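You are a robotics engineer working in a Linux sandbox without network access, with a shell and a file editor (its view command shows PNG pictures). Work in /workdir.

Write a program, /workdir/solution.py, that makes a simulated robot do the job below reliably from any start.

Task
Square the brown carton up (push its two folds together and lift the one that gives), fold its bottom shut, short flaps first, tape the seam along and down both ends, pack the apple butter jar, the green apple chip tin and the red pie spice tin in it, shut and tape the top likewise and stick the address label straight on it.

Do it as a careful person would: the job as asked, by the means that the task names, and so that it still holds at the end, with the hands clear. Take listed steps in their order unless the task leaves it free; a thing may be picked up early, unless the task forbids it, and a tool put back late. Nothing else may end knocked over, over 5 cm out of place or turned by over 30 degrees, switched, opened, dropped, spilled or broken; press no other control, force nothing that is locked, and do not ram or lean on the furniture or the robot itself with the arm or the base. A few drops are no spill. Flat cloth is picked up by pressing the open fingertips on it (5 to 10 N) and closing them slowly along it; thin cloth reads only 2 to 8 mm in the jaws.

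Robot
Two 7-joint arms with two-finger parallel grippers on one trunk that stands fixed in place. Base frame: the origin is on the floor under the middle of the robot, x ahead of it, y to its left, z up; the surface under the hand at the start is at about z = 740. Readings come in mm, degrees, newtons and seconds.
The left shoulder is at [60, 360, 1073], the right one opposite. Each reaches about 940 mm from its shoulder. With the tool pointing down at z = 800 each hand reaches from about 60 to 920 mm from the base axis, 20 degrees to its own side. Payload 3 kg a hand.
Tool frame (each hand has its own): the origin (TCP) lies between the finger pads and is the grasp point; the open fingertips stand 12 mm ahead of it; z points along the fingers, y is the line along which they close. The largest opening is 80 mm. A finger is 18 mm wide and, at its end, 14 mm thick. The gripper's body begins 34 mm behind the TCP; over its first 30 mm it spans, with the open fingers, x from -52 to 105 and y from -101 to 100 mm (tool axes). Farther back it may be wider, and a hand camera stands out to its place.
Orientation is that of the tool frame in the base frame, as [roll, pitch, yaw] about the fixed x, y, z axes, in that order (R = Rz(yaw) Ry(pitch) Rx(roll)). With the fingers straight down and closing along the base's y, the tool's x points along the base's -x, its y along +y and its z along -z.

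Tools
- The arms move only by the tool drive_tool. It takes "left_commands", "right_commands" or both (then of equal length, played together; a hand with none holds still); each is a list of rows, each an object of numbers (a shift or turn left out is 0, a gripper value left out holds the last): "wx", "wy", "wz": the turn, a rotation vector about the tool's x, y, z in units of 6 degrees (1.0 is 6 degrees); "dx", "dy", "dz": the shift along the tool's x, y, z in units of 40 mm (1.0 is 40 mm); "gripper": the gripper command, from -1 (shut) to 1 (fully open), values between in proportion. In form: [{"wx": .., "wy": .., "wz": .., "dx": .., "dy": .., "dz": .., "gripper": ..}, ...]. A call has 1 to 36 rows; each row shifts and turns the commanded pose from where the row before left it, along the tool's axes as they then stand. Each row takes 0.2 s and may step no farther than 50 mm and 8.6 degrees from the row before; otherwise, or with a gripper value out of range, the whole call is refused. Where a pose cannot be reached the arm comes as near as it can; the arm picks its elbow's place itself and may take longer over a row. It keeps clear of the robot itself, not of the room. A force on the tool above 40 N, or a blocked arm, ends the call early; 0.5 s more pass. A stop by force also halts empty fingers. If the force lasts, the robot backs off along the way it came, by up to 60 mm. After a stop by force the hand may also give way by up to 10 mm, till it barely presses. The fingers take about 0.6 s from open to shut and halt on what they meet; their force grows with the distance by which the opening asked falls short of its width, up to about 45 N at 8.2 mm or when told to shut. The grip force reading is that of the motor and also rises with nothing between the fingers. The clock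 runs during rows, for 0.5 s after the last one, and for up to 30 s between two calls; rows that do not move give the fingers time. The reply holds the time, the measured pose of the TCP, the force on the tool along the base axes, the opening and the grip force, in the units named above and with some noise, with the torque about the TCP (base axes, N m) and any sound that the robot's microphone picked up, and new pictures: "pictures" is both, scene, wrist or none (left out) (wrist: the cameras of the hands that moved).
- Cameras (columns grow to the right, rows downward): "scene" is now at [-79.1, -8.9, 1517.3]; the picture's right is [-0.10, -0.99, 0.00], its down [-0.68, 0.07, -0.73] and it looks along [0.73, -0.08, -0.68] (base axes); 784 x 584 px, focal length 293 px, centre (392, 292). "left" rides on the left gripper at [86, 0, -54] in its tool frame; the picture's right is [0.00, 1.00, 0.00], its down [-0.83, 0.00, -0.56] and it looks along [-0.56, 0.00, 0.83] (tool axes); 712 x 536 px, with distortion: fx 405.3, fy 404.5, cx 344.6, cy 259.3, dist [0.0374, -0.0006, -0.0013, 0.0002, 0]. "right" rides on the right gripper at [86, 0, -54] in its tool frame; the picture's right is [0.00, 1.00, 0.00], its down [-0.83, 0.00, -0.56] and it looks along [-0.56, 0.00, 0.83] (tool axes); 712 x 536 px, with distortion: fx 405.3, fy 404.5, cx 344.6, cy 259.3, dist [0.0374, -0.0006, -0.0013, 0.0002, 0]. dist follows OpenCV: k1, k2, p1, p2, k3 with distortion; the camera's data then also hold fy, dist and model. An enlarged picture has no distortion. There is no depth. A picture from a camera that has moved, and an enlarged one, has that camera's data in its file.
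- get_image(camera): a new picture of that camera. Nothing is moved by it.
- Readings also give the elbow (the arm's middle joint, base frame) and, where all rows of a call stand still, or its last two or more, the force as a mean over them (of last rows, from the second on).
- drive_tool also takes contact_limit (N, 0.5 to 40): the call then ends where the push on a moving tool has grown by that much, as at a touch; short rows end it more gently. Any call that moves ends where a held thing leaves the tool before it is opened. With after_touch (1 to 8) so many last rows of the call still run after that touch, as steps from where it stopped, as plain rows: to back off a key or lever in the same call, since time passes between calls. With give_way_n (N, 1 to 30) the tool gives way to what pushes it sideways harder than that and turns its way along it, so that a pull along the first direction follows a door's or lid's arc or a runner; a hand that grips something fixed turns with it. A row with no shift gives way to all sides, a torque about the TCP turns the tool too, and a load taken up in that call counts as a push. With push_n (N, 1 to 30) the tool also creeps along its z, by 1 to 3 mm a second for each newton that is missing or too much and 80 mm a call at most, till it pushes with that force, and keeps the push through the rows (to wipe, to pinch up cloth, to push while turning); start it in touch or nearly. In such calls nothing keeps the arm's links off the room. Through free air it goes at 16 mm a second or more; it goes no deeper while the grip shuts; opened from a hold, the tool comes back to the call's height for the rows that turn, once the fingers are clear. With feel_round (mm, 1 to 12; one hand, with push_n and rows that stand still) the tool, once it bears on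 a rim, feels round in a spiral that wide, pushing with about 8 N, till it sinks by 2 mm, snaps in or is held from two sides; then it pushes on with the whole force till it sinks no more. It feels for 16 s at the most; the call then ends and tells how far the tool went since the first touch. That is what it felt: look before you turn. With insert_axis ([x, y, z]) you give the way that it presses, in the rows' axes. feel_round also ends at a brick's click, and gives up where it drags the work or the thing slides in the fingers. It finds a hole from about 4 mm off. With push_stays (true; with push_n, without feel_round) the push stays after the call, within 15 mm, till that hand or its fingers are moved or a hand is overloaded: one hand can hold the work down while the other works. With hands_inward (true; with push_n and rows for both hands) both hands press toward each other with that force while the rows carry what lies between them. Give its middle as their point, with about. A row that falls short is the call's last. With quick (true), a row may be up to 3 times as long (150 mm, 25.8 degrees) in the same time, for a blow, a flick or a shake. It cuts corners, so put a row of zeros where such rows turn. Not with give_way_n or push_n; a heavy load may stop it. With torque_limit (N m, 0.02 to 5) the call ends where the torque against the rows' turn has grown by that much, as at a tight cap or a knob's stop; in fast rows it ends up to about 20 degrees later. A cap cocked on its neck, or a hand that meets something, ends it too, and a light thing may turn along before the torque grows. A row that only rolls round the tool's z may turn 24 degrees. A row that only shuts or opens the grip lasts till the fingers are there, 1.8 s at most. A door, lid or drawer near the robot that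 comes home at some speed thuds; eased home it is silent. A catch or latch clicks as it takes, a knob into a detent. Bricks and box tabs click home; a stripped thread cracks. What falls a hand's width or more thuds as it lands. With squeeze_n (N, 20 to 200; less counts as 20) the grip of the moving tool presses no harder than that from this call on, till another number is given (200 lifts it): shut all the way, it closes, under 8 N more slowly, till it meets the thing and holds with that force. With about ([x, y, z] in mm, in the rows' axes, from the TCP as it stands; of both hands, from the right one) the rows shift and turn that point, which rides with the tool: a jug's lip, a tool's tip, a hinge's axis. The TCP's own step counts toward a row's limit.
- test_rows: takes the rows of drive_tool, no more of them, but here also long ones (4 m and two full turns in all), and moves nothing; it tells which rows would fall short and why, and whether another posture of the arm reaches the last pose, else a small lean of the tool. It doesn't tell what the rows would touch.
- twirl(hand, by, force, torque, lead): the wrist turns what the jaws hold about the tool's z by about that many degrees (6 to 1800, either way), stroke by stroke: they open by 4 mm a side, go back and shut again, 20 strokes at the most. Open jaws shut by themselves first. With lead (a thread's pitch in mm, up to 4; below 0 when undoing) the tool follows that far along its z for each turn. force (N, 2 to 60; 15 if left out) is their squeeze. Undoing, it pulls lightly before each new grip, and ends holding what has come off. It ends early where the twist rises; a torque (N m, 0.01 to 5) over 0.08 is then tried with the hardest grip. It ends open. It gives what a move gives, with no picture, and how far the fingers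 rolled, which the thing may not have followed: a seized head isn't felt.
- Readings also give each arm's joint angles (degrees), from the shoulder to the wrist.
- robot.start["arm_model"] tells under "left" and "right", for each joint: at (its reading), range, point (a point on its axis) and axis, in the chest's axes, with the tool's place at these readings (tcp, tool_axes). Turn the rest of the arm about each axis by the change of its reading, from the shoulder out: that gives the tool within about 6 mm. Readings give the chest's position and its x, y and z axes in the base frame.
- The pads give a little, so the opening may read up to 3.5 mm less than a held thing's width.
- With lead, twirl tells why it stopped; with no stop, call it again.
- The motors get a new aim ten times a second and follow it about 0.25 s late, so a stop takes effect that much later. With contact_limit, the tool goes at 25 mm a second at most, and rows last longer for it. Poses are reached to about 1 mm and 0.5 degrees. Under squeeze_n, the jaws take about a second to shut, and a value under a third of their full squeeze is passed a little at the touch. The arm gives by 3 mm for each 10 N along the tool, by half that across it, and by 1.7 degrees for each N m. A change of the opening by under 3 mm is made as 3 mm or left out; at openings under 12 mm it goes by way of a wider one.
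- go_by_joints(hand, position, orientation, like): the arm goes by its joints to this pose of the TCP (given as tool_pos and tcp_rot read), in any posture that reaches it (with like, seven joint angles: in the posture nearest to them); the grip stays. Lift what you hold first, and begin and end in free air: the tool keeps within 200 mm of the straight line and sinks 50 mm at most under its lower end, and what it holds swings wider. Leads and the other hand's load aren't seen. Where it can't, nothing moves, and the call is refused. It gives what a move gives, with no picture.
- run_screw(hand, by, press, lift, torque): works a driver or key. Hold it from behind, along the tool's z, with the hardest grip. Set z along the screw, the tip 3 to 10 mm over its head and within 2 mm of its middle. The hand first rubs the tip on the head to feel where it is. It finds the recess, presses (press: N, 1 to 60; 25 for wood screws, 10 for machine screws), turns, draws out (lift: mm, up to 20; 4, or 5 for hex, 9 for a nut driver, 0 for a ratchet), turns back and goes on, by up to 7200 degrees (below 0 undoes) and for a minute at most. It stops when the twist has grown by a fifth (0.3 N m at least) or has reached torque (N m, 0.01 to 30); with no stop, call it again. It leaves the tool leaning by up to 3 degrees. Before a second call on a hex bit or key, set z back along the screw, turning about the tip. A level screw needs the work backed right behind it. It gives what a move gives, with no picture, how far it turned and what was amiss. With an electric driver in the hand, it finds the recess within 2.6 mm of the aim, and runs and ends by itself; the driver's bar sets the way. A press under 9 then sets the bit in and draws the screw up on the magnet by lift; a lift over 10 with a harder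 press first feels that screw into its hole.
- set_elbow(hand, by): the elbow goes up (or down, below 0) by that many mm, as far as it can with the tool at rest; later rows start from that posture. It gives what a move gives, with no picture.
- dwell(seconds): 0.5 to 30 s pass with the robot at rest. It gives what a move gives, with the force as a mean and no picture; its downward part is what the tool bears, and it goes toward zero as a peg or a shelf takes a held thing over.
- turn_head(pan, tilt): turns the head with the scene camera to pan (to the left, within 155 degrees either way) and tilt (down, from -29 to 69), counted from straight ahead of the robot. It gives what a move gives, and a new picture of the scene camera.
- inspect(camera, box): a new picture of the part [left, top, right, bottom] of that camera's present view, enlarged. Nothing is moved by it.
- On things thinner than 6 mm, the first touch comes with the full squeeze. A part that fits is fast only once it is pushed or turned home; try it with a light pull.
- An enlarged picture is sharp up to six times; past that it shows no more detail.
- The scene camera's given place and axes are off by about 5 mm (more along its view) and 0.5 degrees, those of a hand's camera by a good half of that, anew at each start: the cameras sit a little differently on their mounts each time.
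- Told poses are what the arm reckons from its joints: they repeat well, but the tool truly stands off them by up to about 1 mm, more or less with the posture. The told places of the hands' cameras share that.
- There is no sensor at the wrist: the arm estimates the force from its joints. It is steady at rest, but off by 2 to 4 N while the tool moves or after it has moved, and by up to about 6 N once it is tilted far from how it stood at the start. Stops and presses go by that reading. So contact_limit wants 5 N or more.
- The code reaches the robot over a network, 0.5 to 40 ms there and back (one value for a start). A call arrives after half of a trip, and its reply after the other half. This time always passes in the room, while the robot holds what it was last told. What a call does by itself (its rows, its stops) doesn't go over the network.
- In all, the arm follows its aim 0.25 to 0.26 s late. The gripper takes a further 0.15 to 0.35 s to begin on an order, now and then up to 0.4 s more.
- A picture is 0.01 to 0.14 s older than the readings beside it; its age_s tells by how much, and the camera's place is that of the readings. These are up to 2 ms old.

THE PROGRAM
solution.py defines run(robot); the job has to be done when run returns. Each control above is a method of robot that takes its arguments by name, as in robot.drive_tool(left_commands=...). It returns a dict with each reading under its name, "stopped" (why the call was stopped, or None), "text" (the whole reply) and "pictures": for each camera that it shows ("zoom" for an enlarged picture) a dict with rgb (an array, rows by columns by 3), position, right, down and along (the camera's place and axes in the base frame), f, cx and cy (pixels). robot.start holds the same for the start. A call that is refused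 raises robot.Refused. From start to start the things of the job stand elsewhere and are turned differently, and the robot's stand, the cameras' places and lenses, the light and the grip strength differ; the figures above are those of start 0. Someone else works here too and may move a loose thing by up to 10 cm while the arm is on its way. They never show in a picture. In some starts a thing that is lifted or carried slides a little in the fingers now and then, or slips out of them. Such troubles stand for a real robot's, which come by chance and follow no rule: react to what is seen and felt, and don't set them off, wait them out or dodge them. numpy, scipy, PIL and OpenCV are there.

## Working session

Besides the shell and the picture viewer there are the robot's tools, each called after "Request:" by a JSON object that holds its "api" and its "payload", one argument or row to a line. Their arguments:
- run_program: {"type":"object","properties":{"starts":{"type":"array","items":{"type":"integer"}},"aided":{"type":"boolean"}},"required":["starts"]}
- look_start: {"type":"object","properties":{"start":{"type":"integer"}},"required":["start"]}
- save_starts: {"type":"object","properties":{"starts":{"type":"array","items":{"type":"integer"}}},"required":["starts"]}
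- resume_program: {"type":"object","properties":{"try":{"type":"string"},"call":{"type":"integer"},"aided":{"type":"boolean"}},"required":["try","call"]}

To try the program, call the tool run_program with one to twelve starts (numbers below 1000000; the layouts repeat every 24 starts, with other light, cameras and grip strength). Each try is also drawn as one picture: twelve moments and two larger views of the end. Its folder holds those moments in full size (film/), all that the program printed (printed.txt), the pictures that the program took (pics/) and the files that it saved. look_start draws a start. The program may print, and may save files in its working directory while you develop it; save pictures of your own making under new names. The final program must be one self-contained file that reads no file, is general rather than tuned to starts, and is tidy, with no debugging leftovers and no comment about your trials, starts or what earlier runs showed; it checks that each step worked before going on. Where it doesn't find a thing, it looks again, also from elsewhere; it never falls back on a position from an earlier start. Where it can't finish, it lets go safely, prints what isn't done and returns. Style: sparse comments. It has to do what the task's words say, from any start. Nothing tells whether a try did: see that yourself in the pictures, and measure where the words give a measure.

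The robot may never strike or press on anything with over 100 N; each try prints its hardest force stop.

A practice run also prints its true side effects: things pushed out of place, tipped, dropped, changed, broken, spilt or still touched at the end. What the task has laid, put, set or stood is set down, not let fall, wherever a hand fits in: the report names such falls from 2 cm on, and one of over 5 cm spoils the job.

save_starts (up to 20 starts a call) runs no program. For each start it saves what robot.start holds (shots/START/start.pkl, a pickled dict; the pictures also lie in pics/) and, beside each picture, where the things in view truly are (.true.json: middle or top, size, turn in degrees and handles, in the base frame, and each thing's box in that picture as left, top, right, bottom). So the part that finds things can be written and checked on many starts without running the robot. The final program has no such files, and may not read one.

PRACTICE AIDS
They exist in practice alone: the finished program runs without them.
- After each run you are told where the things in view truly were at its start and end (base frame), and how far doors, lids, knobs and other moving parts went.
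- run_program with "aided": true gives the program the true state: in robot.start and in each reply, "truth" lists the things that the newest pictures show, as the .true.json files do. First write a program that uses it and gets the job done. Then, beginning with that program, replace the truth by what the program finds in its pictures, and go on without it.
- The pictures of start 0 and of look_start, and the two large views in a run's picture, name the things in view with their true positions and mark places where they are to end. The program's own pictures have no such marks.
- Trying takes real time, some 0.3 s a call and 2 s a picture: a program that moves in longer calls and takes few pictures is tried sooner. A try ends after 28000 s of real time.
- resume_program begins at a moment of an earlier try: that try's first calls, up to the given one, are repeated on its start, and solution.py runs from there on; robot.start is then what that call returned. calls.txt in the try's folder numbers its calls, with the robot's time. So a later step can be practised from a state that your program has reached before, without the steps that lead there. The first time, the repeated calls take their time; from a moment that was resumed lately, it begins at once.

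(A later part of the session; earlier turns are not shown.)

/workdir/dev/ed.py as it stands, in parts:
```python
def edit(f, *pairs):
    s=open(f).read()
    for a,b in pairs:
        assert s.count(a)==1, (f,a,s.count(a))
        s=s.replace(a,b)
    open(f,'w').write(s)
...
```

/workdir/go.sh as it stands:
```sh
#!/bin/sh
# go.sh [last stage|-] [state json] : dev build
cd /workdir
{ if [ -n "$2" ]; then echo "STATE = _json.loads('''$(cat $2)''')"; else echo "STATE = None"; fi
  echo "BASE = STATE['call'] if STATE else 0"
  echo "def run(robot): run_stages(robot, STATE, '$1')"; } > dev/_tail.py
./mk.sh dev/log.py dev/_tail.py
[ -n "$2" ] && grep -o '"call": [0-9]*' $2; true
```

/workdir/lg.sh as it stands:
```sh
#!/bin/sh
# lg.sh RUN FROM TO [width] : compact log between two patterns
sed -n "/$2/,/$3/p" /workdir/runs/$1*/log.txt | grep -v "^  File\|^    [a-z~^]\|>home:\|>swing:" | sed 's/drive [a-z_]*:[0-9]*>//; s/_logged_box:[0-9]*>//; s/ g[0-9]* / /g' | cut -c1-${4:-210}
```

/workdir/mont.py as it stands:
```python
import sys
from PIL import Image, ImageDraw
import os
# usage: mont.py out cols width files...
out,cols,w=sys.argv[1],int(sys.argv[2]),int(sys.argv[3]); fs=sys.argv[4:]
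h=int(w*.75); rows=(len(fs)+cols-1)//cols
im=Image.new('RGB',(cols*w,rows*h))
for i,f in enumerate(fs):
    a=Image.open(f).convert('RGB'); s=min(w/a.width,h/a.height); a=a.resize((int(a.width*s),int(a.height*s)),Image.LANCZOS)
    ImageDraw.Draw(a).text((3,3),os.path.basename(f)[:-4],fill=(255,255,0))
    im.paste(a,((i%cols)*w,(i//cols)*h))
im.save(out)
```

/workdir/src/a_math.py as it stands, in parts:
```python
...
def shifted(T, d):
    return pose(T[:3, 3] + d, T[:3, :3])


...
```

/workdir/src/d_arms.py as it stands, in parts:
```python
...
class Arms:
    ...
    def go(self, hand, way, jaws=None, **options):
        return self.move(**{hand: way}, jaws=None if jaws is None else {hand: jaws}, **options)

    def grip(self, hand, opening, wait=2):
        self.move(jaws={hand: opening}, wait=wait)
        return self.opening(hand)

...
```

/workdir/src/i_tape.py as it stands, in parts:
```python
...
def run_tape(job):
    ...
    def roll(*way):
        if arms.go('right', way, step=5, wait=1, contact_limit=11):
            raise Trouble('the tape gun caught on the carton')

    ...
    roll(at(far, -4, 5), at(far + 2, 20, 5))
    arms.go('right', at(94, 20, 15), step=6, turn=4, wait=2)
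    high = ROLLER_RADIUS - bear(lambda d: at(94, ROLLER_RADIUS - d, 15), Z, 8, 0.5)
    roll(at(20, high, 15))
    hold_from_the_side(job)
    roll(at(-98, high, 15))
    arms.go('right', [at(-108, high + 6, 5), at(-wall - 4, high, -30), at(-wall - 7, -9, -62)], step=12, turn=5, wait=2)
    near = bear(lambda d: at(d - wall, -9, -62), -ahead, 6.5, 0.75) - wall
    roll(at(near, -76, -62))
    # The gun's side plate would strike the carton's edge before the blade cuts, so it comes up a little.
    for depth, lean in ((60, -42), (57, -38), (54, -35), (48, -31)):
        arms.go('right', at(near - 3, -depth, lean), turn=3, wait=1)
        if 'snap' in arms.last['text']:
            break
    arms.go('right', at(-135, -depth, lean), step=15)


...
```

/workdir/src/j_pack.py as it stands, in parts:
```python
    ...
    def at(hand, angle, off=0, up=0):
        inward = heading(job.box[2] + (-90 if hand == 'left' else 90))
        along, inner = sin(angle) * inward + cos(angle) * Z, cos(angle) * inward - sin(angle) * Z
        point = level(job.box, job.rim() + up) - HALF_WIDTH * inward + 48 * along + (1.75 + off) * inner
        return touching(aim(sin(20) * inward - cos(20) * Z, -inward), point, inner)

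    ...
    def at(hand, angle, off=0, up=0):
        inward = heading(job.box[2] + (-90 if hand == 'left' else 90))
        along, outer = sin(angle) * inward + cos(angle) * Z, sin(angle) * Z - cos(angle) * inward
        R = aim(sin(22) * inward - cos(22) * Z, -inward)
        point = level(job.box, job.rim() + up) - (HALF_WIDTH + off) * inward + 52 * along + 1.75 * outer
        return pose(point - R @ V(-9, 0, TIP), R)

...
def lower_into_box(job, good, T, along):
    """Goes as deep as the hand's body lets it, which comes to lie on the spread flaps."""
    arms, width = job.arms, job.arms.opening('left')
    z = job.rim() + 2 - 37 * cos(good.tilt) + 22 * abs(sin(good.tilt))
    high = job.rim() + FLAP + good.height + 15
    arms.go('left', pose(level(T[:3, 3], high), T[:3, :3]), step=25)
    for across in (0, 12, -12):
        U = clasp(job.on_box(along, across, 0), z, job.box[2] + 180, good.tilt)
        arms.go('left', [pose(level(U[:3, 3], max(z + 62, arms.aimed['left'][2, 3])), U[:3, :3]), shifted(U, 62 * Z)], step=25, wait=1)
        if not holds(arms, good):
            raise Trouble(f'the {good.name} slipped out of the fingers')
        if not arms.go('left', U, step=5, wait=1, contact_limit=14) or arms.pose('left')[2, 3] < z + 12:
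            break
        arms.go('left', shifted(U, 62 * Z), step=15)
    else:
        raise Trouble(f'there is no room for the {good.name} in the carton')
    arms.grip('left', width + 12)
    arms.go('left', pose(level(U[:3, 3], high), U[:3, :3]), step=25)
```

View /workdir/v/a.png

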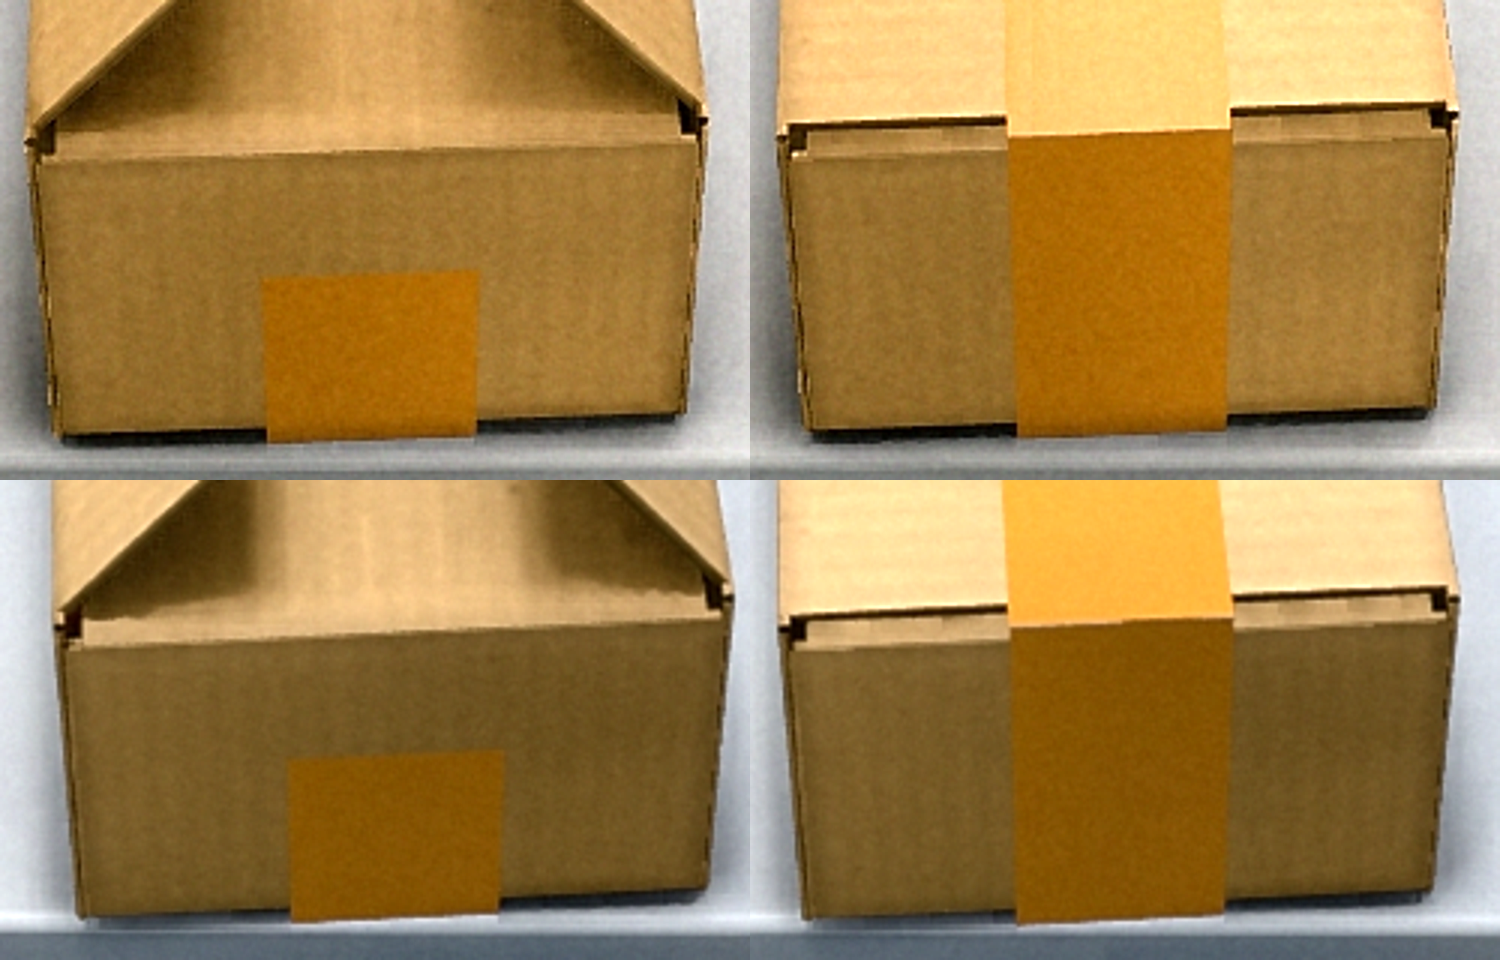

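```bash
cd /workdir && ls -l --time-style=full-iso runs/055_start3/state_look.json runs/055_start3/state_press.json; ./lg.sh 055_start0 "== spread" "== red" 200 | grep -v inspe; grep "roll:" runs/055_start0/log.txt | cut -c1-200; ls runs/055_start0/pics/*.png | sed -n '58,72p' | xargs -n1 basename | tr '\n' ' '
```

```text
-rw-r--r-- 1 agent agent 1434 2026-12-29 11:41:04.080509189 +0000 runs/055_start3/state_look.json
-rw-r--r-- 1 agent agent 1417 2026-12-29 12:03:54.184818033 +0000 runs/055_start3/state_press.json
== spread done, call 226, t=518 box [609.4  11.7   0.7]
      box standing [609.4  11.6   0.7] [  0.1 -48.4   0.  -48.7  90.1]
229 [521.8] take_good:865 |l p757.5,372.8,856.2 F-1.9,-0.3,0.6 o79.7 q-4,36,3,107,-3,18,0 
230 [523.2] take_good:866 |l p756.7,373.3,831.8 F-2.0,-1.5,-1.7 o79.7 q-4,38,3,107,-3,16,0 
231 [523.2] get_i pack_good:1525>take_good:867 back B=90.2 back T=-48.8 front B=90.2 left B=89.9 left wall=89.9 right B=89.9 [611.0, -60.0, 792.0] -179.0 90
232 [525.1] take_good:871 |l p757.1,374.9,803.6 F-2.8,0.2,-0.4 o79.7 q-4,42,2,106,-3,14,0 
233 [527.1] take_good:873 |l p757.0,374.8,803.5 F-3.3,-0.8,-0.4 o51.4 q-4,42,2,106,-3,13,0 
234 [529.3] lower_into_box:1540 |l p757.7,374.9,994.3 F-0.6,0.1,-2.3 o51.4 q-5,22,4,106,-1,33,-1 
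235 [534.0] lower_into_box:1543 |l p670.9,11.5,878.7 F-1.3,0.5,-1.9 o51.4 q27,35,4,103,-25,28,51 
236 [537.4] lower_into_box:1546 |l p671.3,10.4,824.3 F-0.5,-0.6,10.3 o51.4 q28,41,1,102,-26,23,53 
237 [539.5] lower_into_box:1551 |l p671.3,10.4,826.8 F-0.4,-0.1,1.5 o63.4 q28,41,2,102,-26,23,53 
238 [541.7] lower_into_box:1552 |l p670.7,11.7,993.9 F-1.5,-1.1,-0.7 o63.4 q25,24,6,102,-19,39,45 
239 [543.2] look_over:699 |l p592.7,10.3,1034.3 F-0.6,0.6,-0.4 o79.9 q22,18,12,101,-4,62,36 
240 [543.2] get_i goods_inside:1505>look_over:700 back B=90.2 back T=-48.8 front B=90.2 front T=-49.0 left wall=89.9 right B=89.9 right wall=89.9 [611.0, -60.0, 792.0] -179.0 90
      goods_inside {'gold': 62.6}
== jar done, call 240, t=543 box [609.4  11.6   0.7]
      box standing [609.5  11.6   0.7] [  0.3 -48.5   0.  -48.7  90. ]
244 [550.3] take_good:865 |l p556.9,373.1,858.9 F0.1,1.4,-0.2 o79.9 q4,29,-6,109,2,77,-3 
245 [551.7] take_good:866 |l p556.0,374.0,835.2 F-0.3,1.9,0.4 o79.9 q4,32,-6,109,2,75,-3 
246 [551.7] get_i pack_good:1525>take_good:867 back B=90.2 back T=-48.8 left B=89.9 left wall=89.9 right B=89.9 right wall=89.9 [611.0, -60.0, 792.0] -179.0 90
247 [553.6] take_good:871 |l p556.4,376.2,807.4 F0.3,1.8,1.0 o79.9 q4,35,-6,108,2,72,-3 
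248 [555.5] take_good:873 |l p556.5,376.2,807.4 F0.2,1.7,0.9 o52.8 q4,35,-6,108,2,72,-3 
249 [558.4] lower_into_box:1540 |l p557.8,376.0,998.1 F-0.3,0.9,-0.9 o52.8 q4,18,-6,104,1,94,-2 
250 [563.1] lower_into_box:1543 |l p554.4,11.5,889.6 F-0.6,1.9,-0.5 o52.8 q24,41,8,85,13,86,27 
251 [566.5] lower_into_box:1546 |l p555.3,10.1,832.9 F0.0,2.5,9.9 o52.8 q26,46,6,85,13,80,25 
252 [569.1] lower_into_box:1551 |l p555.9,9.6,835.4 F-0.5,2.8,1.8 o64.8 q26,45,6,86,13,79,25 
253 [571.1] lower_into_box:1552 |l p554.2,11.8,998.8 F-0.9,0.8,-0.4 o64.8 q24,34,7,80,14,97,29 
254 [573.0] look_over:699 |l p595.8,11.9,1035.6 F0.3,0.0,-0.6 o79.7 q30,18,4,100,-1,62,34 
255 [573.0] get_i goods_inside:1505>look_over:700 back B=90.2 back T=-48.8 front B=90.2 front T=-49.0 left wall=89.9 right B=89.8 right wall=89.9 [611.0, -60.0, 792.0] -179.0 90
      goods_inside {'gold': 63.1, 'green': -41.2}
== green done, call 255, t=573 box [609.5  11.6   0.7]
      box standing [609.4  11.6   0.7] [  0.2 -48.4   0.  -48.7  90.1]
259 [579.0] take_good:865 |l p659.4,368.9,846.1 F-1.7,1.3,-0.1 o79.7 q12,29,-13,114,10,41,-8 
260 [580.4] take_good:866 |l p659.5,369.3,820.4 F-0.7,1.0,-0.2 o79.7 q12,32,-14,114,12,39,-9 
261 [580.4] get_i pack_good:1525>take_good:867 back B=90.2 back T=-48.8 left B=89.8 left wall=89.9 right B=89.8 right wall=89.9 [611.0, -60.0, 792.0] -179.0 90
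262 [582.3] take_good:871 |l p660.7,371.8,792.9 F-0.5,0.1,0.2 o79.7 q12,36,-13,112,12,36,-10 
263 [584.1] take_good:873 |l p660.7,371.7,793.0 F-0.4,0.2,0.2 o42.7 q12,36,-13,112,12,36,-10 
264 [586.2] lower_into_box:1540 |l p660.9,372.7,984.3 F-0.8,0.7,-1.4 o42.7 q14,16,-16,110,5,57,-5 
265 [591.0] lower_into_box:1543 |l p619.7,10.5,873.2 F-1.1,0.9,-1.0 o42.7 q35,34,-4,99,5,49,29 
266 [594.3] lower_into_box:1546 |l p620.0,9.0,817.8 F-2.1,0.7,11.2 o42.7 q35,40,-4,99,6,43,28 
267 [596.9] lower_into_box:1551 |l p620.9,8.9,821.5 F-0.9,0.7,2.0 o54.7 q35,39,-4,99,6,43,29 
268 [598.9] lower_into_box:1552 |l p618.4,11.1,984.5 F0.2,0.1,-1.0 o54.7 q35,25,-4,96,4,61,30 
269 [600.2] look_over:699 |l p594.1,10.9,1036.2 F-0.2,0.4,-1.1 o79.7 q37,17,-4,101,1,62,33 
270 [600.2] get_i goods_inside:1505>look_over:700 back B=90.2 back T=-48.8 front B=90.2 front T=-49.0 left wall=89.9 right B=89.8 right wall=89.9 [611.0, -60.0, 792.0] -179.0 90
      goods_inside {'gold': 62.2, 'green': -41.1, 'red': 8.7}
== red done, call 270, t=600 box [609.4  11.6   0.7]
166 [375.8] drive run_tape:1357>roll:1351 |r p768.5,-3.4,1109.9 F-2.4,-1.1,-4.9 o22.1 g45 q15,40,-0,71,78,73,77 heard: rip
169 [383.0] drive run_tape:1360>roll:1351 |r p708.0,-4.3,1089.8 F-0.2,-1.5,2.4 o22.1 g45 q16,31,-1,88,80,74,80 heard: rip, rip
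173 [396.6] drive run_tape:1362>roll:1351 |r p590.8,-6.1,1088.1 F-3.3,-0.4,-0.6 o22.1 g45 q17,13,2,115,84,70,72 heard: rip, rip, rip
177 [409.1] drive run_tape:1365>roll:1351 |r p354.5,-9.3,951.2 F-6.7,-0.2,-4.0 o22.1 g45 q23,-3,14,162,136,66,-47 heard: rip
338 [769.2] drive run_tape:1357>roll:1351 |r p769.9,10.9,1042.6 F-1.8,-0.5,-6.8 o22.1 g45 q7,47,13,70,71,68,74 heard: rip
341 [776.0] drive run_tape:1360>roll:1351 |r p707.2,8.0,1022.6 F-1.1,-0.1,2.4 o22.1 g45 q6,38,13,87,75,69,76 heard: rip, rip, rip
345 [789.7] drive run_tape:1362>roll:1351 |r p589.7,4.3,1021.1 F-2.8,-0.5,-3.0 o22.1 g45 q5,20,16,114,82,65,65 heard: rip, rip, rip
350 [803.4] drive run_tape:1365>roll:1351 |r p356.1,-5.4,884.7 F-6.7,-1.3,-3.3 o22.1 g45 q10,14,23,157,134,71,-58 heard: rip, snap, rip
272_left.png 282_left.png 284_zoom.png 285_zoom.png 288_left.png 298_left.png 300_zoom.png 301_zoom.png 304_left.png 313_left.png 316_zoom.png 320_zoom.png 321_zoom.png 323_left.png 332_zoom.png 
```

```bash
cd /workdir && ls runs/055_start3/pics/*.png | sed -n '60,78p' | xargs -n1 basename | tr '\n' ' '; python3 mont.py v/a.png 3 530 runs/055_start0/pics/288_left.png runs/055_start0/pics/298_left.png runs/055_start0/pics/313_left.png runs/055_start0/pics/272_left.png runs/055_start0/pics/282_left.png runs/055_start0/pics/304_left.png
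```

```text
280_left.png 290_left.png 292_zoom.png 293_zoom.png 296_left.png 306_left.png 309_zoom.png 310_zoom.png 313_left.png 323_left.png 325_zoom.png 329_zoom.png 330_zoom.png 332_left.png 341_zoom.png 343_left.png 351_zoom.png 354_left.png 364_zoom.png 
```

View /workdir/v/a.png

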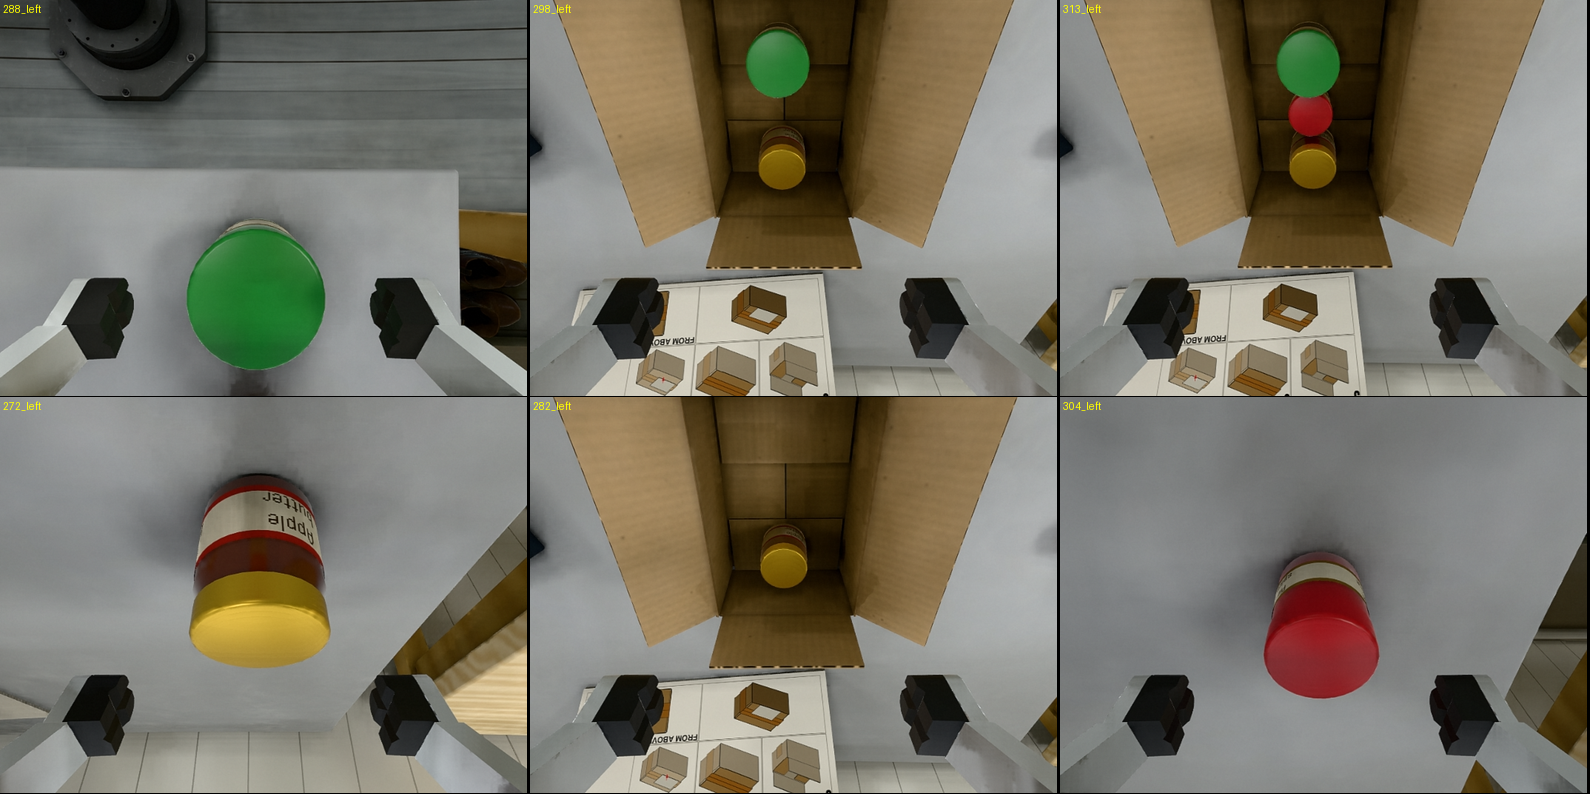

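```bash
cd /workdir && cat dev/ed.py && python3 - <<'E'
from dev.ed import *
edit('src/j_pack.py', ("""    arms.grip('left', width + 12)
""", """    arms.go('left', shifted(arms.aimed['left'], -5 * Z), step=3, wait=1)
    arms.grip('left', width + 12)
"""))
edit('src/i_tape.py', ("""    roll(at(near, -76, -62))
""", """    deep = 76 if job.bottom_up else (76, 50, 57)[int(job.gun_home[0]) % 3]  # PROBE
    for depth in [d for d in (44, 50, 57, 63, 69, 76) if d <= deep]:  # PROBE
        roll(at(near, -depth, -62))
"""), ("""        arms.go('right', at(near - 3, -depth, lean), turn=3, wait=1)
""", """        depth = min(depth, deep)  # PROBE
        arms.go('right', at(near - 3, -depth, lean), turn=3, wait=1)
"""))
E
./go.sh -
```

```text
def edit(f, *pairs):
    s=open(f).read()
    for a,b in pairs:
        assert s.count(a)==1, (f,a,s.count(a))
        s=s.replace(a,b)
    open(f,'w').write(s)
def between(f,a,b,new):
    s=open(f).read(); i=s.index(a); j=s.index(b,i) if b else len(s)
    open(f,'w').write(s[:i]+new+s[j:])
```

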